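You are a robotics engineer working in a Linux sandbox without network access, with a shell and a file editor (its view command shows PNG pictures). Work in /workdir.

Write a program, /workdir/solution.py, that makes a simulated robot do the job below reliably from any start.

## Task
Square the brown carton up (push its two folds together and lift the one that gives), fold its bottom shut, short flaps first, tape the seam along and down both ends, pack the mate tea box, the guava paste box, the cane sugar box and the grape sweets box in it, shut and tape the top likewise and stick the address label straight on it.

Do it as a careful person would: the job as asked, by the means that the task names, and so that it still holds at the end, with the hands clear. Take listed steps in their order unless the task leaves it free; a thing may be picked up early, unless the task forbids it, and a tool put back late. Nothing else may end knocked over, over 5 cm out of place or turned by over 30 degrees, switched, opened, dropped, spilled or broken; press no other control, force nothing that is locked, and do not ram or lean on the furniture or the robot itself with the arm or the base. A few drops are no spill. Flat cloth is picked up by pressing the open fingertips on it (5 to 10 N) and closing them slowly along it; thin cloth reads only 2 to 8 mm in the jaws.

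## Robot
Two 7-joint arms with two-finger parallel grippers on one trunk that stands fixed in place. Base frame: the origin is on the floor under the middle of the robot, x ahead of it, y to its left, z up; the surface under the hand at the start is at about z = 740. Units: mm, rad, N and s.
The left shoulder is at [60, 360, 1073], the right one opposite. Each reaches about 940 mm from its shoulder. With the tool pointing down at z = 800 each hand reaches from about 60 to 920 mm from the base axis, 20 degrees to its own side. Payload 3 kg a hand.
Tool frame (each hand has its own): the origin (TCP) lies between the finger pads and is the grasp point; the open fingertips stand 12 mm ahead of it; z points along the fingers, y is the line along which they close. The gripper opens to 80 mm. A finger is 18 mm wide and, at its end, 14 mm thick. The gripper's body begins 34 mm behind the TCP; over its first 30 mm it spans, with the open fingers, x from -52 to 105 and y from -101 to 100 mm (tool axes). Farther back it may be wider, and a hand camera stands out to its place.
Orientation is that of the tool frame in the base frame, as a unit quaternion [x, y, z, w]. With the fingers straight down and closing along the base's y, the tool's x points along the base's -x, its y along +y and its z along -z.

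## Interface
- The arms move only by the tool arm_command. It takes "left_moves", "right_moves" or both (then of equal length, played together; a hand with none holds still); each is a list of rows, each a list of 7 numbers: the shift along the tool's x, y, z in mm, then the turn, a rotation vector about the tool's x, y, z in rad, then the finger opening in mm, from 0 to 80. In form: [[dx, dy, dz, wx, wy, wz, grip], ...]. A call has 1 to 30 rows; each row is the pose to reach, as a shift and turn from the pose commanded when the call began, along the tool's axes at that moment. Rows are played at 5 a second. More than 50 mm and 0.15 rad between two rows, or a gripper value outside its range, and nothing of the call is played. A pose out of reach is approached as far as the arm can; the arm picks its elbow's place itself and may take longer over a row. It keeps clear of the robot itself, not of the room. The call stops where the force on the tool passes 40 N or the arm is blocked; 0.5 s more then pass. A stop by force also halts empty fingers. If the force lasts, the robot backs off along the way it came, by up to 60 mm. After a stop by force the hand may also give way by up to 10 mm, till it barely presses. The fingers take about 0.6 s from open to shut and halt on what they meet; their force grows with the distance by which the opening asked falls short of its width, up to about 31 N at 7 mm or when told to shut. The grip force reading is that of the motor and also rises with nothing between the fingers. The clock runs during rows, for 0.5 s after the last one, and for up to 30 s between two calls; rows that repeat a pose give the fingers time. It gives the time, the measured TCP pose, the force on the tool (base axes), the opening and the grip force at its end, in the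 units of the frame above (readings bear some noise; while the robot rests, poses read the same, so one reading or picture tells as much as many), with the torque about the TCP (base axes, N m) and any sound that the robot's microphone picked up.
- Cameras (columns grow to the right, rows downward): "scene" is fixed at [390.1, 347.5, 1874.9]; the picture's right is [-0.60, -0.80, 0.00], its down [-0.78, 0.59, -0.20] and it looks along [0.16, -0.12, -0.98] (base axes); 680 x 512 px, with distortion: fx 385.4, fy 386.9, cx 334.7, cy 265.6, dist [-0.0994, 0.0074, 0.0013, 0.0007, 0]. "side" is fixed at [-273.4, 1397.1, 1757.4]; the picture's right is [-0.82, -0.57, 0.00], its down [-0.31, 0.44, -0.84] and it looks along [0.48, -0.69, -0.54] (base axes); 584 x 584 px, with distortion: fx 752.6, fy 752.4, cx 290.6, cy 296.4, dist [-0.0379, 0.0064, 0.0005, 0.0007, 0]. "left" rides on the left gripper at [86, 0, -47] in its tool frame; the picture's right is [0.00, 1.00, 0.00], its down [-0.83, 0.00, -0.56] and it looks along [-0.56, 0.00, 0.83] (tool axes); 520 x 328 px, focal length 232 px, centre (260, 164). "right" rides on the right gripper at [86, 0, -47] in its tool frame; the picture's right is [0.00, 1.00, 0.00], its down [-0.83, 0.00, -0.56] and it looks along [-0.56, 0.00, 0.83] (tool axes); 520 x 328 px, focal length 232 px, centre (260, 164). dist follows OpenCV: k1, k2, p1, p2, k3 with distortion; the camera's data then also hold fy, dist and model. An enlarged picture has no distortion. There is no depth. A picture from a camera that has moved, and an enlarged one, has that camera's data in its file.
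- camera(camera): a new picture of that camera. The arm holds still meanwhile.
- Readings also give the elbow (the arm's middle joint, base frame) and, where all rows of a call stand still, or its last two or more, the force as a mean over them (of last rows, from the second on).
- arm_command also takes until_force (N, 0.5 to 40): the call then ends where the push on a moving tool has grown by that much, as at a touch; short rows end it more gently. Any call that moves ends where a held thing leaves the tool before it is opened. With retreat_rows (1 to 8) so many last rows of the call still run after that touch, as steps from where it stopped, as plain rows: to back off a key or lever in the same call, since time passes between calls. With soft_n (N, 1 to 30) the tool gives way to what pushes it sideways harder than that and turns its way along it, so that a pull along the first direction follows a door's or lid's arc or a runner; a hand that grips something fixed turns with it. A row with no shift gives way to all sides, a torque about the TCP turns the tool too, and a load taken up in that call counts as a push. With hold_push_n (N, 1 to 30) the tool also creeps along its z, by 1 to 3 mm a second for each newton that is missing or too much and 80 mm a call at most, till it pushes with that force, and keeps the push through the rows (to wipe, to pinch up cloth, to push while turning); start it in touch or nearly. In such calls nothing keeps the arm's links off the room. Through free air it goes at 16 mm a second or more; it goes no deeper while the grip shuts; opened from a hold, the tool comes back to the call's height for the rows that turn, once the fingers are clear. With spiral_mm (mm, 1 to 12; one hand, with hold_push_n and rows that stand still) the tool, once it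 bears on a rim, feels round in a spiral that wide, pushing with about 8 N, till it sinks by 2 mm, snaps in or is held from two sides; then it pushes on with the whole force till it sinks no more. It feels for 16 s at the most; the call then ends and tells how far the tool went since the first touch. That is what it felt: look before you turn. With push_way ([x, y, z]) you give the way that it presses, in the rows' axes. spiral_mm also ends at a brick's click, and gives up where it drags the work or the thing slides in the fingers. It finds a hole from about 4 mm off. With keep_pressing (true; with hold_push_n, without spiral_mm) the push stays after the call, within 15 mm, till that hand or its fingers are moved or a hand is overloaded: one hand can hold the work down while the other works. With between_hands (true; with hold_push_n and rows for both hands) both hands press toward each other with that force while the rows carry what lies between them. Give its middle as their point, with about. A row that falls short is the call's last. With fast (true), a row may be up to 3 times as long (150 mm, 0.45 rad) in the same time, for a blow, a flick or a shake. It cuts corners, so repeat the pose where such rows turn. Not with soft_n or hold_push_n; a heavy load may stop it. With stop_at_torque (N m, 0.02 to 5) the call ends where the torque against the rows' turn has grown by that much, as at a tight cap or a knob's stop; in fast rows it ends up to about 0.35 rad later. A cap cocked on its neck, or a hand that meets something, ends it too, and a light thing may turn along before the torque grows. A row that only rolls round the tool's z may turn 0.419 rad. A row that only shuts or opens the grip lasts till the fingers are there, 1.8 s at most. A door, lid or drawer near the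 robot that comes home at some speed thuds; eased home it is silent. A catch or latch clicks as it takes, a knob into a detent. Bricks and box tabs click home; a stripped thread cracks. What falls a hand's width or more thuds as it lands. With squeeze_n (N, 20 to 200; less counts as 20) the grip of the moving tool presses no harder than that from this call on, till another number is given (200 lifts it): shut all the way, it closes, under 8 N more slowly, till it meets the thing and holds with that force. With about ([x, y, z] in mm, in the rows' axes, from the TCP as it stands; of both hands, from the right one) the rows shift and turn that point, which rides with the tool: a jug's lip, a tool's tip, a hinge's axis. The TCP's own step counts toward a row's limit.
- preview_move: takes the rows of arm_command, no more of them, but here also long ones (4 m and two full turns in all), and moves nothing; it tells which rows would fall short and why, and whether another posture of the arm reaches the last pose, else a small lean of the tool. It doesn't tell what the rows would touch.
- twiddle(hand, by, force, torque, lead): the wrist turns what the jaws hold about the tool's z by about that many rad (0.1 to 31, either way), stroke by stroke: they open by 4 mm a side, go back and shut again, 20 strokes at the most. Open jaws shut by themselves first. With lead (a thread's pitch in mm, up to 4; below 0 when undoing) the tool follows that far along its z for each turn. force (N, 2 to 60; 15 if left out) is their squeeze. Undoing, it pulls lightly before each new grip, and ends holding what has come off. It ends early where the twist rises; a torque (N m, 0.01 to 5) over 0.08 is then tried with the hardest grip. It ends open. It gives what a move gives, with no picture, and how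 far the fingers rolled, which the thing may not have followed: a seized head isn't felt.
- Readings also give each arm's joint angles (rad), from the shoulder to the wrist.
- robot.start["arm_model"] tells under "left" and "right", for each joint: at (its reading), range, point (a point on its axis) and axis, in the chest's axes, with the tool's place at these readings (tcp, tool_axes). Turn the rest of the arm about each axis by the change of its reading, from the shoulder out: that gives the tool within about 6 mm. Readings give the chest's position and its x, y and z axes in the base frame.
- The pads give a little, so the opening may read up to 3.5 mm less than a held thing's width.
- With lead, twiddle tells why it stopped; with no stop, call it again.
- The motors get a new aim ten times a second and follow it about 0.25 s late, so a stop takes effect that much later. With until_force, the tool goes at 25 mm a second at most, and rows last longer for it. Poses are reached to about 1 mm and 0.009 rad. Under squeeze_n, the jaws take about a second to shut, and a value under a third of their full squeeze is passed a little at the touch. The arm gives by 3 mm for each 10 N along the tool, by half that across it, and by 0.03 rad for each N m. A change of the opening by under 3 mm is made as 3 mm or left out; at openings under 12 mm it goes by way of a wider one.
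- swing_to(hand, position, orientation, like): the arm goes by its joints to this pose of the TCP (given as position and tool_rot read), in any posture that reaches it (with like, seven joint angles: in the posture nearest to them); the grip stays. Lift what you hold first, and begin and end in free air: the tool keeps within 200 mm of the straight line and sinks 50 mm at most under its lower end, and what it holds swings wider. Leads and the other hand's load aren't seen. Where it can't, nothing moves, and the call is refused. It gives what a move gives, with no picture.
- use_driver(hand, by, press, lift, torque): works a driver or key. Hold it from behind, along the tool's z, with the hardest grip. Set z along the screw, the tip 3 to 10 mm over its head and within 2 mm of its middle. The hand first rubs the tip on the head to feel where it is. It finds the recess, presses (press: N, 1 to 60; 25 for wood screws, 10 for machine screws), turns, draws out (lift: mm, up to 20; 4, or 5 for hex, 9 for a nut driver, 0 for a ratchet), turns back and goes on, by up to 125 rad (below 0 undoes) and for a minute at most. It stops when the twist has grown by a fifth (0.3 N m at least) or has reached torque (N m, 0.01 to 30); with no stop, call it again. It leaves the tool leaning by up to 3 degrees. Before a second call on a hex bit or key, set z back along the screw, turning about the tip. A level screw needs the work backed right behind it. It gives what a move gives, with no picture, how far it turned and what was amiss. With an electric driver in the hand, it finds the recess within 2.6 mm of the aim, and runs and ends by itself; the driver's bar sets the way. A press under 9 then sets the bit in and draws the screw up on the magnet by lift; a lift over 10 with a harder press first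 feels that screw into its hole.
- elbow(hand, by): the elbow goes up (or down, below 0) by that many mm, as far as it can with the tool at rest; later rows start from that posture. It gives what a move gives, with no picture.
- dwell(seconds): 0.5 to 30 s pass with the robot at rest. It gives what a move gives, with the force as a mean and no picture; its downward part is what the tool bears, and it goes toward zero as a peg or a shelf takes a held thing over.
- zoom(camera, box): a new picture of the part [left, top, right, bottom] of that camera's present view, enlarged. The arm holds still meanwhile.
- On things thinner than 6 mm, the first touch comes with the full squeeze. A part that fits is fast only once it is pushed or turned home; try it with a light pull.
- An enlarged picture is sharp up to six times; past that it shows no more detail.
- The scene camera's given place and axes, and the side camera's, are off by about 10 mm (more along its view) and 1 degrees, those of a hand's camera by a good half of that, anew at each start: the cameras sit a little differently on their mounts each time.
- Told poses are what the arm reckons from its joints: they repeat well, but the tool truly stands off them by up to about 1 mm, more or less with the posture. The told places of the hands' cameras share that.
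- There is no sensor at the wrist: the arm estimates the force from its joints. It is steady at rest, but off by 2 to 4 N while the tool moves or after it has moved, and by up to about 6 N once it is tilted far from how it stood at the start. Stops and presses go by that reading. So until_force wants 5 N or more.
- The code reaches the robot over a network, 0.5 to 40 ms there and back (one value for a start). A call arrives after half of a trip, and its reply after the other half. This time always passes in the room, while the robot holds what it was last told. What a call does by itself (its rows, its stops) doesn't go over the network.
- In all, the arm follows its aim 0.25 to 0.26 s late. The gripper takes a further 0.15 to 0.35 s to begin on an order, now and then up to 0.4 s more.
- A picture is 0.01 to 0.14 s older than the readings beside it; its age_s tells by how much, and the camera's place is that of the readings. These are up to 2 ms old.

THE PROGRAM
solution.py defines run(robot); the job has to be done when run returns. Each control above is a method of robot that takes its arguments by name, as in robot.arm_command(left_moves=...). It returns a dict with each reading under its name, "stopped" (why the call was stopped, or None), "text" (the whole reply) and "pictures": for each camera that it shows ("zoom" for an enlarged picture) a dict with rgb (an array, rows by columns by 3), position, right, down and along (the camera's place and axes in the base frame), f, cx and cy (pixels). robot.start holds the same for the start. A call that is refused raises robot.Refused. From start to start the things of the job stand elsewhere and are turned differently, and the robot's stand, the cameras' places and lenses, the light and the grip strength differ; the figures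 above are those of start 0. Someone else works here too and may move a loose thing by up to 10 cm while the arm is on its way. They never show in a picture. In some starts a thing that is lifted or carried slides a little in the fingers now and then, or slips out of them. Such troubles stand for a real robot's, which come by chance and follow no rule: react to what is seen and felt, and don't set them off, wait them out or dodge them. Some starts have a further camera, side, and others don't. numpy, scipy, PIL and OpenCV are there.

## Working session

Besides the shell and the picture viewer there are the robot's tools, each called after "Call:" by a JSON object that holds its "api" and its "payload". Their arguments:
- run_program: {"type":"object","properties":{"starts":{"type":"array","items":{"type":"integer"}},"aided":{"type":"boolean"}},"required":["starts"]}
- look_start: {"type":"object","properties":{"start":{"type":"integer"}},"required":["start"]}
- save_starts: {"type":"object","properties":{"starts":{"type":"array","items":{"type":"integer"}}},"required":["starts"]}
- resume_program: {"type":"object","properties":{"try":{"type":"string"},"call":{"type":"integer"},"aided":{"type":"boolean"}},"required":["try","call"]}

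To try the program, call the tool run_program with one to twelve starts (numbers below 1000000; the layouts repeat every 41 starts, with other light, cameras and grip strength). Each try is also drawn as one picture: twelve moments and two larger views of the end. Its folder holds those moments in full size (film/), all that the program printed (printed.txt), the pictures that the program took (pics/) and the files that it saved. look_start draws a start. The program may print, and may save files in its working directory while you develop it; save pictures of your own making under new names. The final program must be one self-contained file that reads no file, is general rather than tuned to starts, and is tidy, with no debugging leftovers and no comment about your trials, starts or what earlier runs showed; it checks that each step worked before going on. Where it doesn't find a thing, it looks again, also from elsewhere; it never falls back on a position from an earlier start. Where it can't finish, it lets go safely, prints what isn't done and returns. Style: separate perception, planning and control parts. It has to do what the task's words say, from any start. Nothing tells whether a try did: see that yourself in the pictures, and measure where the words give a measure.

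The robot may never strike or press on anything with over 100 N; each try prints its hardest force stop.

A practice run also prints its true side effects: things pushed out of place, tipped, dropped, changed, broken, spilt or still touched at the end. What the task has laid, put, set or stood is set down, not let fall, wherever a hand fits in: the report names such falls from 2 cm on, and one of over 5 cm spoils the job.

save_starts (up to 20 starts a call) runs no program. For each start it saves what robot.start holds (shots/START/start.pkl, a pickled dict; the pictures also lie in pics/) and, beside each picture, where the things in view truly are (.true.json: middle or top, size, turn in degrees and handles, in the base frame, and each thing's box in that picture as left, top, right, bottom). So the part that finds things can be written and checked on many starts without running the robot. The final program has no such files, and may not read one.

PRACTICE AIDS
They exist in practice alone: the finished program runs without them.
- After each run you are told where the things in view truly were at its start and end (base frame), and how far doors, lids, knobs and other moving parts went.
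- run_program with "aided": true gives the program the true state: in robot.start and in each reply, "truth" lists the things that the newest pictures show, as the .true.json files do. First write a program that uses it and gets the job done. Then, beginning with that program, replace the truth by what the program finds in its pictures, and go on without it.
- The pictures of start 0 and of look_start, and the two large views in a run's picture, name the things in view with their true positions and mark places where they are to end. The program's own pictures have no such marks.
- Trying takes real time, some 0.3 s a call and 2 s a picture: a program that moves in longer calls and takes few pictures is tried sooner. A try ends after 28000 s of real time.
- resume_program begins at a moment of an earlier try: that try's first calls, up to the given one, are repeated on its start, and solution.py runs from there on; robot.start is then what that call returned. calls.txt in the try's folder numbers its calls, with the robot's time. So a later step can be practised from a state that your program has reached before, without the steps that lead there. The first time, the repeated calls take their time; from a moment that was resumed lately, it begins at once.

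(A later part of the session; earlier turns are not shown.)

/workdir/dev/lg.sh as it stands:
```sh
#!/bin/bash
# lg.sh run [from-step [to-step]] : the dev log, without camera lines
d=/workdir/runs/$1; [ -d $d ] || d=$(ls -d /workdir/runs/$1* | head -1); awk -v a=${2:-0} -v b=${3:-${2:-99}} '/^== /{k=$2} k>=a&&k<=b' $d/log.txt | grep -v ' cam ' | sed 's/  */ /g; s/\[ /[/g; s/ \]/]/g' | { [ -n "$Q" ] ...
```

View /workdir/runs/066_start15/film.png

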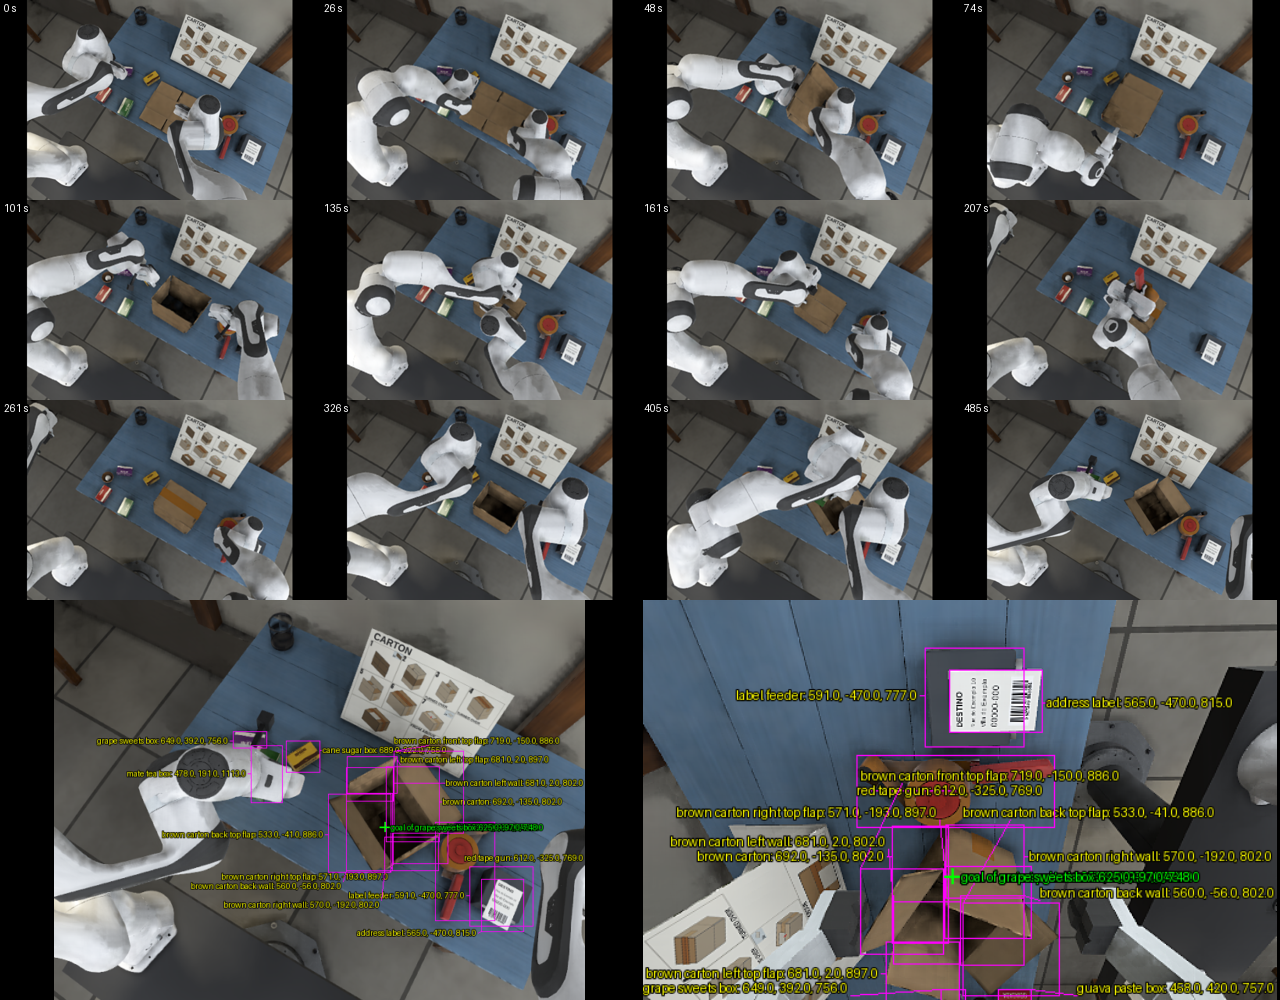

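```bash
cd /workdir && sed -n 250,373p src/42_moves.py; sed -n 1,160p src/20_shapes.py
```

```text
PACKING_LEAN = 26.0              # lets the hand's camera pass over the near wall


def box_grasps(name, pose, rolls=(0,)):
    """The grasps across a box, with the hand leaning away from its camera.

    A hand that is rolled to one side reaches farther; the box then comes round between the closing fingers.
    """
    top, fingers = BOXES[name][1][2] / 2, outline(finger_shape(80), 2)
    grasps = [pose @ planar(0, 0, heading) @ frame(pointing_down(0, -lean, roll), (6, 0, top - 3 - abs(roll) / 3))
              for roll in rolls for lean in (PACKING_LEAN, 18) for heading in (0, 180)]
    return [raised(grasp, max(TABLE + 2 - carry(grasp, fingers)[:, 2].min(), 0)) for grasp in grasps]


def plan_box_pick(name, room, carton, arm):
    """The way to a box and, if the arm can go on from there without a change of posture, into the carton."""
    def rated(grasp):
        pick = [raised(grasp, 55), grasp]
        onward = [at_height(grasp, carton.crease + 150), *reaching_path(carton, 0, TABLE + 50)[::4]]
        gap = room.clearance(hand_points(pick, 80), [name], carton.shape())
        return [(min(gap, 6) / 10 + 2 * grasp[2, 2] + arm.best_track(path, room, carton.shape())[0] - penalty, path)
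                for path, penalty in ((pick + onward, 0), (pick, 0.35))]

    for roll in (0, 8, 16, 24):
        options = [option for grasp in box_grasps(name, room.things[name], {roll, -roll}) for option in rated(grasp)]
        merit, path = max(options, key=lambda option: option[0])
        if merit > -np.inf:
            return path
    raise Setback(f'the {name} is out of reach')


def box_in_hand(box, grasp):
    """How a box sits in the hand once its sides lie flat against the pads."""
    seen = inverse(grasp) @ box
    across = seen[:3, 1] * np.sign(seen[1, 1])
    return frame(cv2.Rodrigues(np.cross(across, Y))[0]) @ seen


def inside_pose(carton, roll, z):
    """The hand in the carton, which its body all but fills; each degree of roll swings the fingers 1 mm along y."""
    rotation = turn(X, -roll) @ pointing_down(0, -PACKING_LEAN)
    return carton.ground @ planar(0, 0, 180) @ frame(rotation, (18, 67 * rotation[1, 2], z))


def reaching_path(carton, roll, z):
    """The hand's way down into the carton, to a height or till its camera nears the flap."""
    stations = ((0, carton.crease + 150), (0, carton.crease + 60), (0, max(carton.crease - 6, z + 25)),
                (roll, z + 20), (roll, max(z, TABLE + 41)))
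    return [inside_pose(carton, *station) for station in stations]


def packing_path(carton, name, in_hand, roll, floor):
    """The way down that leaves a box standing at the height `floor`."""
    lowest = carry(inside_pose(carton, roll, 0) @ in_hand, corners(BOXES[name][1]))[:, 2].min()
    return reaching_path(carton, roll, floor - lowest)


def nudging_path(carton, end):
    """The shut fingers go down beside a box; opening, they will slide it to that end of the carton."""
    stations = ((-9 * end, TABLE + 85), (-9 * end, TABLE + 75), (-9 * end, TABLE + 45), (0, TABLE + 41))
    return [inside_pose(carton, *station) for station in stations]


def peering_pose(carton, z):
    """The left hand's camera straight over the carton."""
    return carton.ground @ frame(pointing_down(90, -20), (0, -62, z))


LABEL_PITCH = 52.0               # how far the fingers that take the label point down
LABEL_BITE = 11.0
LABEL_OPENING = 30


def label_rotation(camera):
    """Fingers ahead along x and down, one above the other, with the camera to the left (1) or right (-1)."""
    return turn(Y, LABEL_PITCH) @ np.c_[camera * Y, camera * Z, X]


def peeling_path(label, camera):
    """Hook the lower finger under the label's free end, bend that end up to the fingers' slope, and peel."""
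    rotation, third = label_rotation(camera), LABEL[0] / 3
    ahead, up = rotation[:, 2], camera * rotation[:, 1]
    end = vec(-LABEL[0] / 2, 0, 0)
    hook = end + LABEL_BITE * ahead + (LABEL_OPENING / 2 - 4) * up
    pinch = end + third * X - (third - LABEL_BITE) * ahead
    points = [hook - 60 * ahead, hook - 25 * ahead, hook, pinch, pinch + (0, 0, 40), pinch + (-10, 0, 135)]
    return [label @ fingertips(rotation, point) for point in points]


LABEL_PLACE = vec(-35, 0, 0)     # the label's middle on the carton's top


def laying_path(carton, camera):
    """Touch the hanging end of the label down, then lay the rest back along the seam."""
    rotation = turn(Z, 90) @ label_rotation(camera)
    stations = ((170, 190), (47, 150), (47, 100), (46, 80), (68, 58), (82, 39), (88, 26))
    return [carton.ground @ fingertips(rotation, LABEL_PLACE + (0, LABEL[0] / 2 - back, carton.crease + 2 + height))
            for back, height in stations]


def taping_yaw(y):
    """How a carton at this y has to be turned for the right arm to reach both of its ends with the gun."""
    return (y - 15) / 9


def plan_spot(room):
    """Where the carton stands for the work: in easy reach, and out of the way of all that is picked up."""
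    picks = [[hand_points([grasp], 80) for grasp in box_grasps(name, room.things[name])] for name in BOXES]
    picks.append([hand_points([gun_grasp(room.things['gun'], room)], 50)])

    def merit(spot):
        carton = standing_carton(*spot, True, (-55, -55, 0, 0))
        bulk = placed(carton.ground, [span((-HALF_SHORT, HALF_SHORT), (-HALF_LONG, HALF_LONG), (TABLE, TABLE + 220)),
                                      span((-140, 140), (-110, 110), (carton.crease, carton.crease + 50))])
        feet = carry(carton.ground, grid((-HALF_SHORT - 8, HALF_SHORT), (-HALF_LONG, HALF_LONG), (0,)))
        gaps = [room.clearance(outline(bulk, 12)), room.clearance(hand_points([long_flap_poses(carton, -60, 8)['left']], 80))]
        gaps += [max(distance_to(bulk, points).min() for points in options) for options in picks]
        return (np.minimum(gaps, 25).sum() + 3 * np.minimum(gaps, 8).sum() - 300 * np.sum(~room.on_table(feet))
                - abs(spot[0] - 575) / 4 - abs(spot[1] - 15) / 8)

    return max((vec(x, y, taping_yaw(y)) for x in range(545, 666, 15) for y in range(-75, 61, 15)), key=merit)


# ======================================================================== shapes
# A shape is a list of convex prisms, each an array of its lower and its upper ring of corners.

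BOARD = 3.6                      # thickness of the carton's board
LONG, SHORT = 220.0, 150.0       # inner length and width of the carton
DEPTH = 121.0                    # between the creases of the long flaps
STEP = 4.0                       # the short flaps are creased this much deeper
FLAP = 76.0
HALF_LONG, HALF_SHORT = LONG / 2 + BOARD, SHORT / 2 + BOARD
CARTON_FLOOR = TABLE + BOARD

BOXES = {                        # colour and size, in the order of packing
    'mate tea box': ('green', (100.0, 56.0, 38.0)),
    'guava paste box': ('red', (95.0, 54.0, 34.0)),
    'cane sugar box': ('yellow', (90.0, 52.0, 30.0)),
    'grape sweets box': ('purple', (95.0, 50.0, 32.0)),
}

# The tape gun's frame: x from the middle of the handle toward the roller, y toward the roll.
GUN_HEIGHT = 58.0
GUN_ROLLER = vec(235, -33, 0)
GUN_ROLL = vec(129.5, 26, 0)
GUN_HANDLE_WIDTH = 22.0
GUN_GRIP = frame(pointing_down(180), (59, 0, 2))     # the tool on the handle

# The label's frame: x from its free end toward the feeder.
LABEL = (114.0, 76.0, 0.4)
LABEL_HEIGHT = 75.0

TIP = 10.0                       # from the tool's origin to the fingertips
FINGER = vec(18, 14)             # width and thickness at the tip


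def block(size, centre=(0, 0, 0)):
    ring = vec((-1, -1, 0), (1, -1, 0), (1, 1, 0), (-1, 1, 0))
    return np.stack([ring - Z, ring + Z]) * np.asarray(size) / 2 + centre


def span(x, y, z):
    """A block between two limits along each axis."""
    limits = vec(x, y, z)
    return block(np.ptp(limits, axis=1), limits.mean(axis=1))


def drum(radius, height, centre, sides=16):
    angles = np.arange(sides) * 360 / sides
    ring = radius * np.c_[cos(angles), sin(angles), np.zeros(sides)]
    return np.stack([ring - Z * height / 2, ring + Z * height / 2]) + centre


def placed(pose, shape):
    return [carry(pose, prism) for prism in shape]


def edge_points(prism, count):
    """Points along all edges of a prism, as an array of edges by points."""
    lower, upper = prism
    starts = np.concatenate([lower, upper, lower])
    ends = np.concatenate([np.roll(lower, 1, 0), np.roll(upper, 1, 0), upper])
    return starts[:, None] + (ends - starts)[:, None] * np.linspace(0, 1, count)[:, None]


def outline(shape, count=5):
    return np.concatenate([edge_points(prism, count).reshape(-1, 3) for prism in shape])


def gun_shape():
    return [span((-60, 70), (-11, 11), (-15, 15)), drum(55, 50, GUN_ROLL),
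            span((70, 247), (-46, 0), (-GUN_HEIGHT / 2, GUN_HEIGHT / 2))]


def gun_red_shape():
    return [span((-60, 71), (-11, 11), (-14, 14)), drum(37, 1, GUN_ROLL + 27 * Z, 24)]


def feeder_shape():
    return [span((-34, 86), (-59, 59), (-LABEL_HEIGHT, 0)), block(LABEL)]


def own_shape(name):
    """The shape of a loose thing in its own frame."""
    return gun_shape() if name == 'gun' else feeder_shape() if name == 'label' else [block(BOXES[name][1])]


def finger_shape(opening):
    """Both fingers, in the tool's frame."""
    inner = opening / 2
    prisms = []
    for side in (1, -1):
        ring = vec((-9, 0, 0), (9, 0, 0), (9, side, 0), (-9, side, 0))
        prisms.append(np.stack([ring * (1, 14, 1) + (0, side * inner, TIP),
                                ring * (1.2, 26, 1) + (0, side * inner, -34)]))
    return prisms


def hand_body_shape():
    """The gripper's body, its plug, its camera and the wrist, in the tool's frame."""
    return [span((-20, 20), (-102, 102), (-100, -34)), span((-55, -20), (-17, 17), (-88, -50)),
            span((20, 112), (-17, 17), (-90, -55)), drum(48, 150, (0, 0, -175), 8)]


@dataclass
class Carton:
    """The squared carton.

    Its frame lies in its middle, with y along the long walls and z toward the end being worked on.
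    Flaps are listed for the sides +x, -x, +y and -y: 0 is in line with the wall, 90 is shut.
    """
    frame: np.ndarray
    skew: float = 0.0
    flaps: tuple = (0, 0, 0, 0)
    other_flaps: tuple = (0, 0, 0, 0)

    def shape(self):
        slant = vec(cos(self.skew), sin(self.skew), 0)
        sides = [(SHORT / 2 * slant, Y, LONG, DEPTH / 2), (-SHORT / 2 * slant, -Y, LONG, DEPTH / 2),
                 (LONG / 2 * Y, -slant, SHORT, DEPTH / 2 - STEP), (-LONG / 2 * Y, slant, SHORT, DEPTH / 2 - STEP)]
        prisms = []
        for (middle, along, length, reach), flap, other in zip(sides, self.flaps, self.other_flaps):
            wall = frame(np.c_[np.cross(along, Z), along, Z], middle)
            prisms.append(carry(wall, span((0, BOARD), (-length / 2, length / 2), (-reach, reach))))
            for end, angle in ((1, flap), (-1, other)):
                hinge = wall @ frame(turn(Y, -end * angle), (BOARD / 2, 0, end * reach))
                prisms.append(carry(hinge, block((BOARD, length - 4, FLAP), (0, 0, end * FLAP / 2))))
        return placed(self.frame, prisms)

    def moved(self, dx, dy, yaw):
        pose = frame(turn(Z, yaw) @ self.frame[:3, :3], self.frame[:3, 3] + (dx, dy, 0))
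        return replace(self, frame=pose)

    @property
    def standing(self):
        return self.frame[2, 2] > 0.7

    @property
    def ground(self):
        """A level frame on the floor under the carton, with y along the long walls."""
        return planar(*self.frame[:2, 3], azimuth(self.frame[:3, 1]) - 90)

    @property
    def crease(self):
        """For a standing carton: the height of the upper long flaps' creases."""
        return self.frame[2, 3] + DEPTH / 2


OPEN, SHUT = (0, 0, 0, 0), (90, 90, 90, 90)
FLAT = -88.0                     # the skew of the flat carton


def standing_carton(x, y, yaw, shut_below, flaps=OPEN):
    height = TABLE + DEPTH / 2 + (BOARD / 2 if shut_below else FLAP)
    return Carton(planar(x, y, yaw, height), 0.0, flaps, SHUT if shut_below else OPEN)


def lying_carton(x, y, yaw, skew=0.0, shut_behind=False):
    """The carton on a long wall; `yaw` is the way from the worked end to the other one."""
    pose = planar(x, y, yaw, TABLE + SHORT / 2 * cos(skew) + BOARD) @ frame(turn(Y, -90))
    return Carton(pose, skew, OPEN, SHUT if shut_behind else OPEN)
```

```bash
cd /workdir && Q=1 W=240 dev/lg.sh 066_start2/ 2 2 | head -20; Q=1 W=250 dev/lg.sh 066_start2/ 4 4 | head -75 | sed 's/_run_module_as_main//; s/| C\[[^]]*\] y-9[01] t90 w91/|/'
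```

```text
== 2 standing the carton on its top (after call 57)
#59 78s park/travel R[440 -570 1130] F[-1.4 0.2 -2.2] w80 q[-0. -0.4 -0.4 2.3 -0.2 1.2 -1.9] | C[552 27 742] y-69 t0 w87 
#60 81s swing/swing swing_to L[398 -42 1190] F[0.6 -1.6 3.7] w80 q[0.8 -0.1 0.5 2.2 -1.5 1.6 0.6] | C[552 27 742] y-69 t0 w87 
#61 82s stand_up/travel L[398 -42 1190] F[0.7 -2.5 3.2] w50 q[0.8 -0.1 0.5 2.2 -1.5 1.6 0.6] | C[552 27 742] y-69 t0 w87 
#62 85s stand_up/travel L[397 -42 895] F[0.8 -3. 4.5] w50 q[0.9 0.6 0.4 2.2 -1.6 1.8 1.2] | C[552 27 742] y-69 t0 w87 
 carton [553.2 10.8 23.3] skew -11.9 [-1.5 10.9 3.4 13.4] sup 0.55/614 moved [-1.2 -12.4 1.9] err[-4.9 -2. -0.2] 2.3 | C[552 27 742] y-69 t0 w87 
 SETBACK the carton seems to have been moved
#65 86s _run_module_as_main/stand_back L[398 -42 935] F[0.4 -3. 2.9] w50 | C[552 27 742] y-69 t0 w87 
#66 88s stand_back/rise L[398 -42 1190] F[-0.4 -3.1 3.1] w50 | C[552 27 742] y-69 t0 w87 
#67 90s _run_module_as_main/stand_back R[441 -570 1170] F[-0.9 0.3 -1.7] w80 | C[552 27 742] y-69 t0 w87 
#70 93s look_from/travel L[534 213 1130] F[-0.7 -0.2 2.] w80 q[0.8 -0.2 -0.4 2.1 -0.2 1.2 -1.2] R[535 -166 1130] F[-1.6 0.9 -1.2] w80 q[0.3 -0.1 0.1 2.1 -0. 1.2 -1.2] | C[552 27 742] y-69 t0 w87 
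 carton [554.8 23.4 21.6] skew -2.7 [-0.6 8. 0.5 1.2] sup 0.92/1299 moved [0.4 0.1 0.2] err[1.5 -0.3 -0.2] 0.6 | C[552 27 742] y-69 t0 w87 
== 2 standing the carton on its top (after call 72)
#74 97s park/travel R[440 -570 1130] F[-2.6 -0.3 -0.7] w80 q[-0. -0.4 -0.4 2.3 -0.2 1.2 -1.9] | C[552 27 742] y-69 t0 w87 
#76 100s stand_up/travel L[398 -43 1191] F[1.1 -2.9 3.8] w50 q[0.8 -0.1 0.5 2.2 -1.5 1.6 0.6] | C[552 27 742] y-69 t0 w87 
#77 103s stand_up/travel L[399 -43 895] F[-0.2 -3.6 3.6] w50 q[0.9 0.6 0.4 2.2 -1.6 1.8 1.2] | C[552 27 742] y-69 t0 w87 
 carton [552.3 10.9 23.3] skew -11.6 [-1.4 11.6 6.2 14.5] sup 0.55/597 moved [-2.5 -12.5 1.7] err[-5.7 -2.3 -0.2] 2.3 | C[552 27 742] y-69 t0 w87 
#80 105s _run_module_as_main/stand_up L[450 -22 895] F[-0.6 -2.8 4.4] w50 | C[552 27 742] y-69 t0 w87 
#81 107s stand_up/grip L[449 -22 895] F[-0.8 -3.2 5.3] w3 | C[552 27 742] y-69 t0 w87 
#82 113s _run_module_as_main/stand_up L[652 12 1022] F[-0.6 -0.5 0.9] w3 | C[502 18 901] y-90 t87 w87 
== 4 taping the bottom (after call 122)
 is_taped -> False
#124 174s hold_carton/travel L[582 82 1153] F[-0.1 -2.7 -0.3] w72 q[-0.4 -0. 0.7 1.9 0.5 1.1 -1.4] | bb=48 fb=47 lb=92 rb=91 
#125 176s hold_carton/travel L[581 82 1010] F[1.1 -1.6 0.2] w72 q[-0.4 0.2 0.8 2.1 0.4 0.7 -1.5] | bb=48 fb=47 lb=92 rb=91 
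#126 178s tape/hold_carton L[582 82 958] F[0.1 -2.5 12.7] w71 | C[502 18 876] y-92 t90 w91 bb=84 fb=85 lb=92 rb=91 
#127 179s tape/hold_carton L[583 82 954] F[0.3 -1.2 20.1] w70 | C[502 18 876] y-92 t90 w91 bb=90 fb=90 lb=92 rb=91 
#129 180s look_from/travel R[560 -172 1131] F[-2.5 -0.6 -0.5] w80 q[0.3 -0.1 0. 2. -0.1 1.2 -1.2] | C[502 18 876] y-92 t90 w91 bb=90 fb=90 lb=92 rb=91 
 carton [580.8 18.5 -1.3] skew 0.8 [89.8 89.6 90. 90.] sup 0.86/387 moved [0.9 1. -0.1] err[2. 1.1 0.5] 0.7 | C[502 18 876] y-92 t90 w91 bb=90 fb=90 lb=92 rb=91
#132 183s look_from/travel R[654 -460 1130] F[-2.1 0.7 -0.7] w80 q[0.1 0.1 -0.2 1.8 -0. 1.2 -1.7] | C[502 18 876] y-92 t90 w91 bb=90 fb=90 lb=92 rb=91 
 locate red [589.1 -402.6 14.5] score 0.84 sup 0.95/146 red tape gun err[4.1 0.4] 0.5
#135 186s take_gun/travel R[644 -379 1142] F[-1.1 -0.2 -0.1] w50 q[0.2 0. -0.2 1.8 -0.2 1.2 -0.2] | C[502 18 876] y-92 t90 w91 bb=90 fb=90 lb=92 rb=91 
#136 188s take_gun/travel R[644 -379 815] F[-1.9 -1.1 0.] w50 q[0.2 0.5 -0.2 2.1 -0.2 0.5 -0.] | C[502 18 876] y-92 t90 w91 bb=90 fb=90 lb=92 rb=91 
 locate red [584.6 -403.1 14.6] score 0.00 sup 0.63/236 red tape gun err[-0.4 -0.1] 0.6
#138 191s tape/take_gun R[646 -388 772] F[-2.3 0.7 -0.3] w50 | bb=90 fb=90 lb=92 rb=91 
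#139 193s take_gun/grip R[646 -387 773] F[-3.1 1.7 3.1] w24 | bb=90 fb=90 lb=92 rb=91 GUN droop -1 dx -3 dz -2 f20
 angle pitch 43 of [43.4 39. 34.5 30.]
#141 198s tape/take_gun R[539 -415 893] F[-0.3 -2.1 -4.5] w22 | bb=90 fb=90 lb=92 rb=91 GUN droop -1 dx -3 dz -1 f20
#142 preview right hand would fall short: row 14, 15, 16, 17, 18 (row 14: the arm would meet the other arm; short by 194.0 mm and 0.506 rad; no clear posture reaches the last pose from here)
#143 203s lay_tape/bring R[600 -475 1060] F[-2.2 0.4 -2.7] w22 q[0.2 0.1 -0.1 2.2 -1.4 1.3 0.] | bb=90 fb=90 lb=92 rb=91 GUN droop -1 dx -3 dz -1 f20
#144 208s lay_tape/bring R[573 -256 1051] F[-1.1 4.8 -6.2] w22 q[0.3 -0.2 -0. 2.7 -2.8 1. 0.3] | bb=90 fb=90 lb=92 rb=91 GUN droop -1 dx -3 dz -1 f20
 gun_sag -> -2.4474379647827145
 angle right end 54 of [53.9 48.4 42.9 37.5 32.]
 MOVED red tape gun [574.0, -254.0, 1016.0] [573.0, -210.0, 843.0] 88.0
#147 210s catches/roll R[572 -279 974] F[-0.3 -0.8 3.6] w27 | bb=90 fb=90 lb=92 rb=91 GUN droop -2 dx 110 dz -3 f20
 MOVED red tape gun [573.0, -210.0, 843.0] [573.0, -193.0, 843.0] 89.0
#148 212s catches/roll R[573 -261 973] F[0. -1.6 2.5] w27 | bb=90 fb=90 lb=92 rb=91 GUN droop -3 dx 110 dz -2 f20
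 MOVED red tape gun [573.0, -193.0, 843.0] [572.0, -202.0, 867.0] 90.0
#149 214s catches/roll R[573 -255 1008] F[-1. 4.8 -6.1] w28 | bb=90 fb=90 lb=92 rb=91 GUN droop -3 dx 111 dz -3 f20
 MOVED red tape gun [572.0, -202.0, 867.0] [572.0, -216.0, 869.0] 89.0
#150 216s catches/roll R[572 -269 1009] F[-0.9 5.2 -5.4] w28 | bb=90 fb=90 lb=92 rb=91 GUN droop -3 dx 111 dz -3 f20
 MOVED red tape gun [572.0, -216.0, 869.0] [573.0, -203.0, 840.0] 89.0
#151 217s catches/roll R[573 -278 974] F[-1.5 0.6 2.1] w25 | bb=90 fb=90 lb=92 rb=91 GUN droop -3 dx 116 dz -4 f20
 MOVED red tape gun [573.0, -203.0, 840.0] [574.0, -179.0, 840.0] 89.0
#152 220s catches/roll R[574 -255 973] F[0. 0.3 2.4] w25 | bb=90 fb=90 lb=92 rb=91 GUN droop -2 dx 116 dz -4 f20
 MOVED red tape gun [574.0, -179.0, 840.0] [573.0, -195.0, 863.0] 89.0
#153 222s catches/roll R[573 -250 1007] F[0.5 5. -5.2] w25 | bb=90 fb=90 lb=92 rb=91 GUN droop -2 dx 115 dz -4 f20
 MOVED red tape gun [573.0, -195.0, 863.0] [572.0, -215.0, 864.0] 89.0
#154 223s catches/roll R[572 -269 1009] F[0.9 5.5 -5.3] w25 | bb=90 fb=90 lb=92 rb=91 GUN droop -3 dx 115 dz -2 f20
#155 225s withdraw_gun/release_carton L[581 82 1015] F[0.5 -2. -1.5] w72 | bb=53 fb=53 lb=92 rb=91 GUN droop -3 dx 115 dz -3 f20
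#156 227s travel/rise L[582 82 1212] F[-0.2 -2.2 -1.1] w72 | bb=53 fb=53 lb=92 rb=91 rt=17 GUN droop -3 dx 115 dz -3 f20
#158 230s park/travel L[440 570 1212] F[-1.5 -1.5 0.8] w72 q[-0.8 -0.4 0.2 2.1 0.1 1.4 -2.2] | bb=53 fb=53 lb=92 rb=91 rt=17 GUN droop -2 dx 115 dz -3 f20
 MOVED red tape gun [573.0, -215.0, 864.0] [573.0, -234.0, 932.0] 89.0
#159 233s on_setback/withdraw_gun R[573 -288 1077] F[-0.9 4.3 -5.9] w25 | bb=53 fb=53 lb=92 rb=91 rt=17 GUN droop -3 dx 115 dz -2 f20
 SETBACK the tape does not catch on the carton
#160 234s /stand_back L[440 569 1252] F[-0.9 -0.9 -0.5] w72 | bb=53 fb=53 lb=92 rb=91 rt=17 GUN droop -2 dx 114 dz -4 f20
 MOVED red tape gun [573.0, -234.0, 932.0] [573.0, -234.0, 972.0] 89.0
#161 236s /stand_back R[573 -288 1117] F[0.5 2.9 -5.9] w25 | bb=53 fb=53 lb=92 rb=91 rt=17 GUN droop -3 dx 114 dz -2 f20
 MOVED red tape gun [573.0, -234.0, 972.0] [575.0, -235.0, 1115.0] 87.0
#162 238s stand_back/rise R[573 -288 1260] F[-0.7 3.3 -6.2] w25 | bb=53 fb=53 lb=92 rb=91 rt=17 GUN droop -1 dx 114 dz -4 f20
#164 240s put_gun_back/bring R[615 -328 1256] F[-1.6 4.7 -0.2] w0 q[0.2 -0.4 -0.1 2.4 -2.3 0.6 0.3] | bb=53 fb=53 lb=92 rb=91 rt=17 stopped in row 5 (right hand): the held thing left the tool; the commanded pose is now the 
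#165 241s /stand_back L[440 569 1292] F[-1.7 -0.2 0.4] w72 | bb=53 fb=53 lb=92 rb=91 rt=17 
#166 242s /stand_back R[615 -328 1296] F[0.1 6. -1.7] w0 | bb=53 fb=53 lb=92 rb=91 rt=17 
#169 246s look_from/travel L[561 207 1131] F[-0.4 -0.8 0.] w80 q[-0.6 -0.1 0.8 2. 0.1 1.2 -1.3] R[561 -171 1130] F[-1.6 -0.6 -1.6] w80 q[0.5 -0.1 -0.1 2. -0.1 1.2 -1.2] | bb=53 fb=53 lb=92 rb=91 rt=17 
 carton [578.9 17.9 -1.1] skew 0.7 [91.3 53.3 90. 90.2] sup 0.79/985 moved [-1.9 -0.6 0.2] err[1.1 -0.5 0.5] -0.1 | bb=53 fb=53 lb=92 rb=91 rt=17
== 4 taping the bottom (after call 171)
 is_taped -> False
#173 247s hold_carton/travel L[579 81 1131] F[0.3 -0.9 -0.2] w72 q[-0.5 0. 0.8 2. 0.5 1.1 -1.4] | bb=53 fb=53 lb=92 rb=91 rt=17 
#174 249s hold_carton/travel L[579 81 1010] F[-0.6 -1.1 0.7] w72 q[-0.5 0.2 0.9 2.1 0.4 0.7 -1.4] | bb=53 fb=53 lb=92 rb=91 rt=17 
#175 251s tape/hold_carton L[581 81 957] F[0.2 -3. 10.6] w71 | bb=86 fb=86 lb=92 rb=91 rt=17 
#176 252s tape/hold_carton L[581 80 954] F[-0.1 -0.7 18.9] w70 | bb=90 fb=90 lb=92 rb=91 rt=17 
#178 253s look_from/travel R[559 -173 1130] F[-1.6 -0.2 -1.3] w80 q[0.5 -0.1 -0.1 2. -0.1 1.2 -1.2] | bb=90 fb=90 lb=92 rb=91 rt=17 
 carton [580.6 20.4 -1.2] skew -0.1 [90. 91.4 89.6 90.] sup 0.74/362 moved [1.7 2.5 -0.2] err[1.8 3.2 0.5] -0.2 | bb=90 fb=90 lb=92 rb=91 rt=17
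#181 256s look_from/travel R[656 -462 1131] F[-2.7 0.9 0.9] w80 q[0.2 0.1 -0.4 1.8 -0. 1.2 -1.7] | bb=90 fb=90 lb=92 rb=91 rt=17 
 locate red [804.7 -343.9 105.8] score 0.81 sup 0.97/133 red tape gun err[231.7 -85.9] 18.8
#184 258s look_from/travel R[700 -339 1130] F[-2.4 0. -1.3] w80 q[0.3 0.3 -0.3 1.6 -0. 1.3 -1.5] | bb=90 fb=90 lb=92 rb=91 rt=17 
 locate red [804.8 -345. 106.] score 0.85 sup 0.96/169 red tape gun err[231.8 -87.] 19.0
#187 260s take_gun/travel R[788 -289 1130] F[-1.6 -0.5 -1.1] w50 q[0.2 0.7 -0.2 1. 0.1 1.5 -1.8] | bb=90 fb=90 lb=92 rb=91 rt=17 
#188 263s take_gun/travel R[789 -288 816] F[-1.9 -1.2 -0.7] w50 q[0.2 0.9 -0.2 1.4 0.2 0.9 -1.8] | bb=90 fb=90 lb=92 rb=91 rt=17 
 locate red [805.2 -348.7 106.1] score 0.00 sup 0.90/323 red tape gun err[3.2 -2.7] 0.1
#190 266s tape/take_gun R[789 -289 771] F[-1.1 1. 0.] w50 | bb=90 fb=90 lb=92 rb=91 rt=17 
#191 267s take_gun/grip R[788 -288 771] F[-1.3 0.8 -0.4] w22 | bb=90 fb=90 lb=92 rb=91 rt=17 GUN droop -0 dx 0 dz 0 f20
 angle pitch 44 of [44.3 39.5 34.8 30.]
#193 272s tape/take_gun R[820 -397 894] F[-3.1 0.5 -3.2] w22 | bb=90 fb=90 lb=92 rb=91 rt=17 GUN droop -0 dx 1 dz -0 f20
#194 277s travel/rise R[820 -397 1212] F[-3. 0.8 -3.8] w22 | bb=90 fb=90 lb=92 rb=91 rt=17 GUN droop -0 dx 1 dz -0 f20
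#195 preview right hand would fall short: row 6, 7, 8, 9, 10 (row 6: the arm would meet the other arm; short by 191.0 mm and 0.401 rad; no clear posture reaches the last pose from here)
```

```bash
cd /workdir && sed -n 160,250p src/42_moves.py
```

```text
            radius = np.interp(angle, (0, 30, 50, 70, 88), (58, 52, 48, 42, 38))
            pose = touching(rotation, crease + radius * up, out, 80, BOARD / 2 + gap)
        poses[hand] = carton.ground @ pose
    return poses


def spreading_poses(carton, angle, gap=0.0):
    """Both open hands inside the long flaps, side by side, bending them outward."""
    poses = {}
    for hand, side in LONG_FLAP_SIDE.items():
        crease = vec(side * SHORT / 2, side * STAGGER, carton.crease)
        up, inward = vec(side * sin(angle), 0, cos(angle)), vec(-side * cos(angle), 0, sin(angle))
        rotation = pointing_down(90 - 90 * side, 0 if side > 0 else 15)
        poses[hand] = carton.ground @ touching(rotation, crease + 56 * up, inward, 80, BOARD / 2 + gap)
    return poses


HOLDING_OPENING = 72


def holding_pose(carton, along, lean, height):
    """The left hand astride the seam, its fingertips at a height over the shut flaps."""
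    return carton.ground @ fingertips(pointing_down(90, lean), vec(0, along, carton.crease + 2 + height))


def gun_grasp(gun, room, more=()):
    """The grasp on the gun's handle, leaning no more than the things beside it ask for."""
    grasps = [gun @ GUN_GRIP @ frame(turn(X, lean)) for lean in (0, 6, -6, 12, -12)]
    return max(grasps, key=lambda grasp: min(room.clearance(hand_points([grasp], 50), ['gun'], more), 6))


def lifting_path(gun, pitch=30.0, gap=1.0):
    """Raise the gun's tail first: while the gun is level enough to sag, the table is just under its nose."""
    own = outline(gun_shape(), 2)
    poses = [gun @ frame(turn(Y, angle), (-2.2 * angle, 0, 0)) for angle in np.linspace(10, pitch, 4)]
    return [raised(pose @ GUN_GRIP, TABLE + gap - carry(pose, own)[:, 2].min()) for pose in poses]


# Weak fingers let a level gun sag, and a push across the gun prises them open. So the weaker they are,
# the more steeply they lift it and the more squarely they hold it to the carton's ends.
GUN_ANGLES = {'pitch': (50, 30), 'right end': (62, 32), 'left end': (-87, -75)}


def gun_angles(kind, strength):
    """The angle that suits a grip of some strength, then easier ones down to that for a strong grip."""
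    weak, strong = GUN_ANGLES[kind]
    wanted = np.interp(strength, (18, 25), (weak, strong))
    return np.linspace(wanted, strong, 1 + int(np.ceil(abs(wanted - strong) / 6)))


def taping_pose(carton, along, height, slant):
    """The gun's roller over the seam, at a height from the shut flaps; it leads the hand by `slant`."""
    forward = vec(0, sin(slant), -cos(slant))
    rotation = np.c_[forward, np.cross(-X, forward), -X]
    roller = vec(0, along, carton.crease + 2 + height)
    return carton.ground @ frame(rotation, roller - rotation @ GUN_ROLLER) @ GUN_GRIP


def taping_course(carton):
    """The main poses of the taping."""
    end = HALF_LONG
    stations = ((-end - 40, -20, 32), (-end - 20, -45, 32), (-end, 17, 15), (end - 9, 8, -20),
                (end + 16, 6, -75), (end + 2, -48, -75), (end + 30, 60, -50), (0, 70, -20))
    return [taping_pose(carton, *station) for station in stations]


class Tipping:
    """Laying the carton on its far wall, squeezed between both hands at its ends."""

    OPENING = 36

    def __init__(self, carton):
        self.carton = carton
        self.goal = lying_carton(*carry(carton.ground, (max(12, 585 - carton.frame[0, 3]), 0, 0))[:2],
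                                 yaw_of(carton.ground), shut_behind=True)

    def hands(self, pose, gap):
        poses = {}
        for hand, side in SIDE.items():
            rotation = turn(Y, 62) @ np.c_[-Z, side * X, -side * Y] @ turn(Y, -6)
            poses[hand] = pose @ touching(rotation, vec(28 - HALF_SHORT, side * HALF_LONG, DEPTH / 2 - 36),
                                          side * Y, self.OPENING, gap)
        return poses

    def frames(self):
        own = carry(inverse(self.carton.frame), outline(self.carton.shape(), 2))
        end = self.goal.frame @ frame(turn(Y, 180))
        frames = [blend(self.carton.frame, end, share) for share in np.linspace(0, 1, 10)]
        return [raised(pose, TABLE + 14 - carry(pose, own)[:, 2].min()) for pose in frames] + [end]
```

```bash
cd /workdir && for f in runs/0[4-6]*/log.txt; do e=$(grep -E "^#.*left the tool" $f | sed -E 's/^(#[0-9]+ [0-9]+s [^ ]+).*(row [0-9]+).*/\1 \2;/' | tr '\n' ' '); m=$(grep -E "SETBACK.*(been moved|get round)" $f | sed 's/ *SETBACK the//; s/seems to have been//' | tr '\n' ';'); l=$(grep -E "^== " $f | sed -E 's/== ([0-9]+).*/\1/' | sed -n '1p;$p' | tr '\n' '-'); echo "$(dirname $f | cut -c6-) $l $e $m"; done | awk '{k=$2; split(k,a,"-"); if (a[2]-a[1]>=3 || NF>2) print}'; sed -n '/^def gun_sag/,/^def is_taped/p' src/32_finders.py
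```

```text
052_start0 0-4-  
053_start0 4-14-  
056_start0 8-8- #186 360s travel/rise row 7;  
057_start0 8-9- #271 494s put_in/travel row 6;  
059_start0 8-14-  
060_start1 0-14-   cane sugar box  moved;
060_start2 0-4-   carton  moved;
060_start26 0-4- #130 178s travel/rise row 11;   carton  moved; gun  moved;
060_start27 0-6-   carton  moved;
060_start36 0-14- #280 427s travel/rise row 1;   carton  moved;
060_start6 0-4-  
062_start1 0-9-  
062_start13 0-9-  
062_start2 0-7- #207 320s tape/take_gun row 6;   carton  moved; carton  moved;
062_start26 0-4-  
062_start6 0-4-  
062_start7 0-9- #412 658s pack/take_box row 4;  
063_start10 0-16-   guava paste box  moved;
063_start13 0-16-  
063_start2 0-11-   carton  moved; cane sugar box  moved;
063_start26 0-16-  
063_start27 0-16-  
063_start36 0-16-  
063_start6 0-16-   fingers do not get round the cane sugar box;
063_start7 0-16- #337 530s put_in/bring row 1; #390 608s pack/take_box row 4;  
066_start15 0-9-   fingers do not get round the mate tea box;
066_start2 0-8- #164 240s put_gun_back/bring row 5;   carton  moved; carton  moved;
066_start20 0-16-  
066_start3 0-16- #295 464s put_in/bring row 6;   mate tea box  moved;
066_start6 0-16-  
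066_start7 0-12- #243 393s put_in/bring row 10; #270 420s pack/take_box row 4; #333 504s pack/take_box row 4; #421 629s pack/take_box row 4;  
def gun_sag(view, tool):
    """By how many degrees the gun has turned between the fingers, as the hand's own camera shows it."""
    def handle(values):
        return placed(tool @ frame(turn(Y, values[0]), (0, *values[1:])) @ inverse(GUN_GRIP), gun_red_shape()[:1])

    found = fit([view], 'red', handle, (0, 0, 0), (5, 2, 3), (24, 14, 8, 5, 3))
    return found.values[0] if found.support > 0.3 else np.inf


def is_taped(views, carton):
```

```bash
cd /workdir && cat src/32_finders.py | sed -n 1,200p
```

```text
def locate(views, colour, shape, z, guess, reaches=(8, 6, 4, 3, 2)):
    """Fit a shape that lies level at a known height; returns its pose and the fit."""
    found = fit(views, colour, lambda v: placed(planar(*v, z), shape), guess[:3], (10, 10, 6), reaches)
    return planar(*found.values, z), found


def around(pose, radius):
    return pose[:2, 3, None] + vec(-radius, radius)


def place_of(pose):
    return vec(*pose[:2, 3], yaw_of(pose))


def find_box(views, name):
    """The pose of a box that lies on its large face, or None."""
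    colour, size = BOXES[name]
    guess = search(views, colour, TABLE + size[2], [block(size)], range(0, 180, 6))
    pose, found = locate(views, 'other', [block(size)], TABLE + size[2] / 2, guess)
    return pose if guess[3] > 0.25 and found.support > 0.45 else None


def inside_points(carton):
    return carry(carton.ground, grid(range(-70, 71, 3), range(-105, 106, 3), [TABLE + 70]))


def shows_inside(views, name, carton):
    """Whether a box's colour is to be seen in the carton."""
    return share_of(views, BOXES[name][0], inside_points(carton)) > 0.05


def find_box_inside(views, name, carton, stack):
    """The pose, in the carton's frame, of a box that lies flat on the stack or on the floor beside it; or None."""
    colour, size = BOXES[name]
    for floor in (stack, CARTON_FLOOR):
        guess = search(views, colour, floor + size[2], [block(size)], range(0, 180, 6), around(carton.frame, 120))
        pose, found = locate(views, colour + ' and white', [block(size)], floor + size[2] / 2, guess, (14, 10, 6, 4, 3))
        pose = inverse(carton.ground) @ pose
        if abs(pose[1, 3]) < 45:
            break
    return pose if found.support > 0.4 else None


def find_gun(views):
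    z = TABLE + GUN_HEIGHT / 2
    guess = search(views, 'red', z + 22, gun_red_shape(), range(0, 360, 5))
    pose, found = locate(views, 'red', gun_red_shape(), z, guess)
    return pose if guess[3] > 0.4 and found.support > 0.6 else None


def gun_sag(view, tool):
    """By how many degrees the gun has turned between the fingers, as the hand's own camera shows it."""
    def handle(values):
        return placed(tool @ frame(turn(Y, values[0]), (0, *values[1:])) @ inverse(GUN_GRIP), gun_red_shape()[:1])

    found = fit([view], 'red', handle, (0, 0, 0), (5, 2, 3), (24, 14, 8, 5, 3))
    return found.values[0] if found.support > 0.3 else np.inf


def is_taped(views, carton):
    """Whether the tape, which is redder than the board, runs along the seam and down both ends."""
    def redder(views, ys, zs):
        def redness(xs):
            return np.median([view.sample(view.chroma[..., 0], carry(carton.ground, grid(xs, ys, zs))) for view in views])
        return bool(views) and min(redness([-12, -8]), redness([8, 12])) > redness([-52, -46, 46, 52]) + 0.06

    seam = [redder(views, range(y, y + 40, 5), [carton.crease + 2]) for y in range(-100, 100, 40)]
    ends = [redder([view for view in views if end * (inverse(carton.ground) @ view.pose)[1, 3] > 180],
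                     [end * HALF_LONG], carton.crease - np.arange(12, 36, 3)) for end in (1, -1)]
    return all(seam + ends)


def find_label_on(views, carton):
    """The pose of a label on the carton's top, or None."""
    z, shape = carton.crease + 2, [block(LABEL)]
    guess = search(views, 'white', z, shape, range(0, 180, 6), around(carton.frame, 140))
    pose, found = locate(views, 'white', shape, z, guess)
    on_top = np.all(np.abs((inverse(carton.ground) @ pose)[:2, 3]) < (HALF_SHORT, HALF_LONG))
    return pose if on_top and guess[3] > 0.3 and found.support > 0.4 else None


def find_label(views):
    """The label on its feeder, which hands it out toward the worker."""
    z, shape = TABLE + LABEL_HEIGHT, [block(LABEL)]
    guess = search(views, 'white', z, shape, range(0, 180, 6))
    pose, found = locate(views, 'white', shape, z, guess)
    if guess[3] < 0.45 or found.support < 0.6:
        return None
    return pose if pose[0, 0] > 0 else pose @ planar(0, 0, 180)


def share_of(views, colour, points):
    """The share of all sightings of some points that show a colour."""
    clear = [view.sample(view.clear, points) for view in views]
    match = sum(np.sum(view.sample(view.tint(colour), points) * seen) for view, seen in zip(views, clear))
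    return match / max(np.sum(clear), 1)


def fit_carton(views, guess, reaches=(14, 10, 6, 4, 3, 2)):
    """Adjust a carton's place, skew and flaps to the views; returns it and the fit."""
    flat = guess.skew == FLAT

    def carton_of(values):
        if flat:
            return guess.moved(*values)
        carton = replace(guess.moved(*values[:3]), skew=guess.skew + values[3], flaps=tuple(guess.flaps + values[4:]))
        if not guess.standing:
            carton.frame[2, 3] = TABLE + SHORT / 2 * cos(carton.skew) + BOARD
        return carton

    slack = (15, 15, 8) if flat else (15, 15, 8, 0.2 if guess.other_flaps == SHUT else 5, 6, 6, 6, 6)
    found = fit(views, 'brown', lambda values: carton_of(values).shape(), np.zeros(len(slack)), slack, reaches)
    return carton_of(found.values), found


def searched_carton(views, guess):
    """A carton moved to where its footprint best covers the brown in the views."""
    points = carry(inverse(guess.ground), outline(guess.shape(), 2))
    points = points[points[:, 2] < TABLE + 15]
    footprint = span(*zip(points.min(0), points.max(0)))
    x, y, yaw, _ = search(views, 'brown', TABLE + 5, [footprint], yaw_of(guess.ground) + np.arange(-88, 89, 4))
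    return guess.moved(*(vec(x, y, yaw) - place_of(guess.ground)))


def find_carton(views, *guesses):
    """The carton in one of the states that are expected, where it is expected or anywhere else; or None."""
    fits = []
    for guess in itertools.chain(guesses, (searched_carton(views, guess) for guess in guesses)):
        fits.append(fit_carton(views, guess))
        if fits[-1][1].support > 0.7:
            break
    carton, found = max(fits, key=lambda pair: pair[1].support)
    return carton if found.support > 0.5 else None


def find_flat_carton(views):
    """The slots between the upper layer's flaps tell which way round the flat carton lies."""
    carton = find_carton(views, lying_carton(600, 0, 0, FLAT))
    if carton is None:
        return None

    def slot_darkness(candidate):
        strip = grid([*range(-128, -68, 4), *range(72, 132, 4)], np.arange(-7, 8) + (LONG - SHORT) / 2, [TABLE + 11])
        points = carry(candidate.ground, strip)
        strips = [view.sample(view.brightness, points).reshape(-1, 15) for view in views
                  if view.sample(view.clear, points).min() > 0.99]
        return sum(np.mean(np.median(strip, 1) - strip.min(1)) for strip in strips)

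    return fit_carton(views, max(carton, carton.moved(0, 0, 180), key=slot_darkness), (4, 3, 2))[0]


def map_table(views, known, cell):
    """The table's top as a mask, and the height of whatever stands on it besides the known shapes.

    An unknown thing is taken to rise away from the robot, up to a height in keeping with its width.
    """
    def mask_of(shape, margin):
        mask = np.zeros(blue.shape, np.uint8)
        for prism in shape:
            spots = np.round((prism[..., 1::-1].reshape(-1, 2) - AREA[::-1, 0]) / cell).astype(np.int32)
            cv2.fillConvexPoly(mask, cv2.convexHull(spots), 1)
        return cv2.dilate(mask, np.ones((2 * margin + 1,) * 2, np.uint8))

    match, seen = overhead(views, 'table', TABLE, cell)
    blue = cv2.morphologyEx((match > np.maximum(0.7, 0.2 * seen)).astype(np.uint8), cv2.MORPH_OPEN, np.ones((3, 3)))
    blue = cv2.morphologyEx(blue, cv2.MORPH_CLOSE, np.ones((3, 3)))
    _, parts, stats, _ = cv2.connectedComponentsWithStats(blue)
    large = (stats[parts, cv2.CC_STAT_AREA] > 300) & (blue > 0)
    top = cv2.fillConvexPoly(np.zeros_like(blue), cv2.convexHull(cv2.findNonZero(large.astype(np.uint8))), 1)
    unknown = cv2.morphologyEx(top & (1 - blue) & (1 - mask_of(known, 2)), cv2.MORPH_OPEN, np.ones((5, 5)))
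    _, parts, stats, _ = cv2.connectedComponentsWithStats(unknown)
    depth = np.zeros(blue.shape)
    for row in range(1, len(depth)):
        depth[row] = (depth[row - 1] + cell) * unknown[row]
    return top, np.minimum(1.45 * depth + 10, np.minimum(0.7 * cell * stats[parts, cv2.CC_STAT_WIDTH], 275)) * unknown
```

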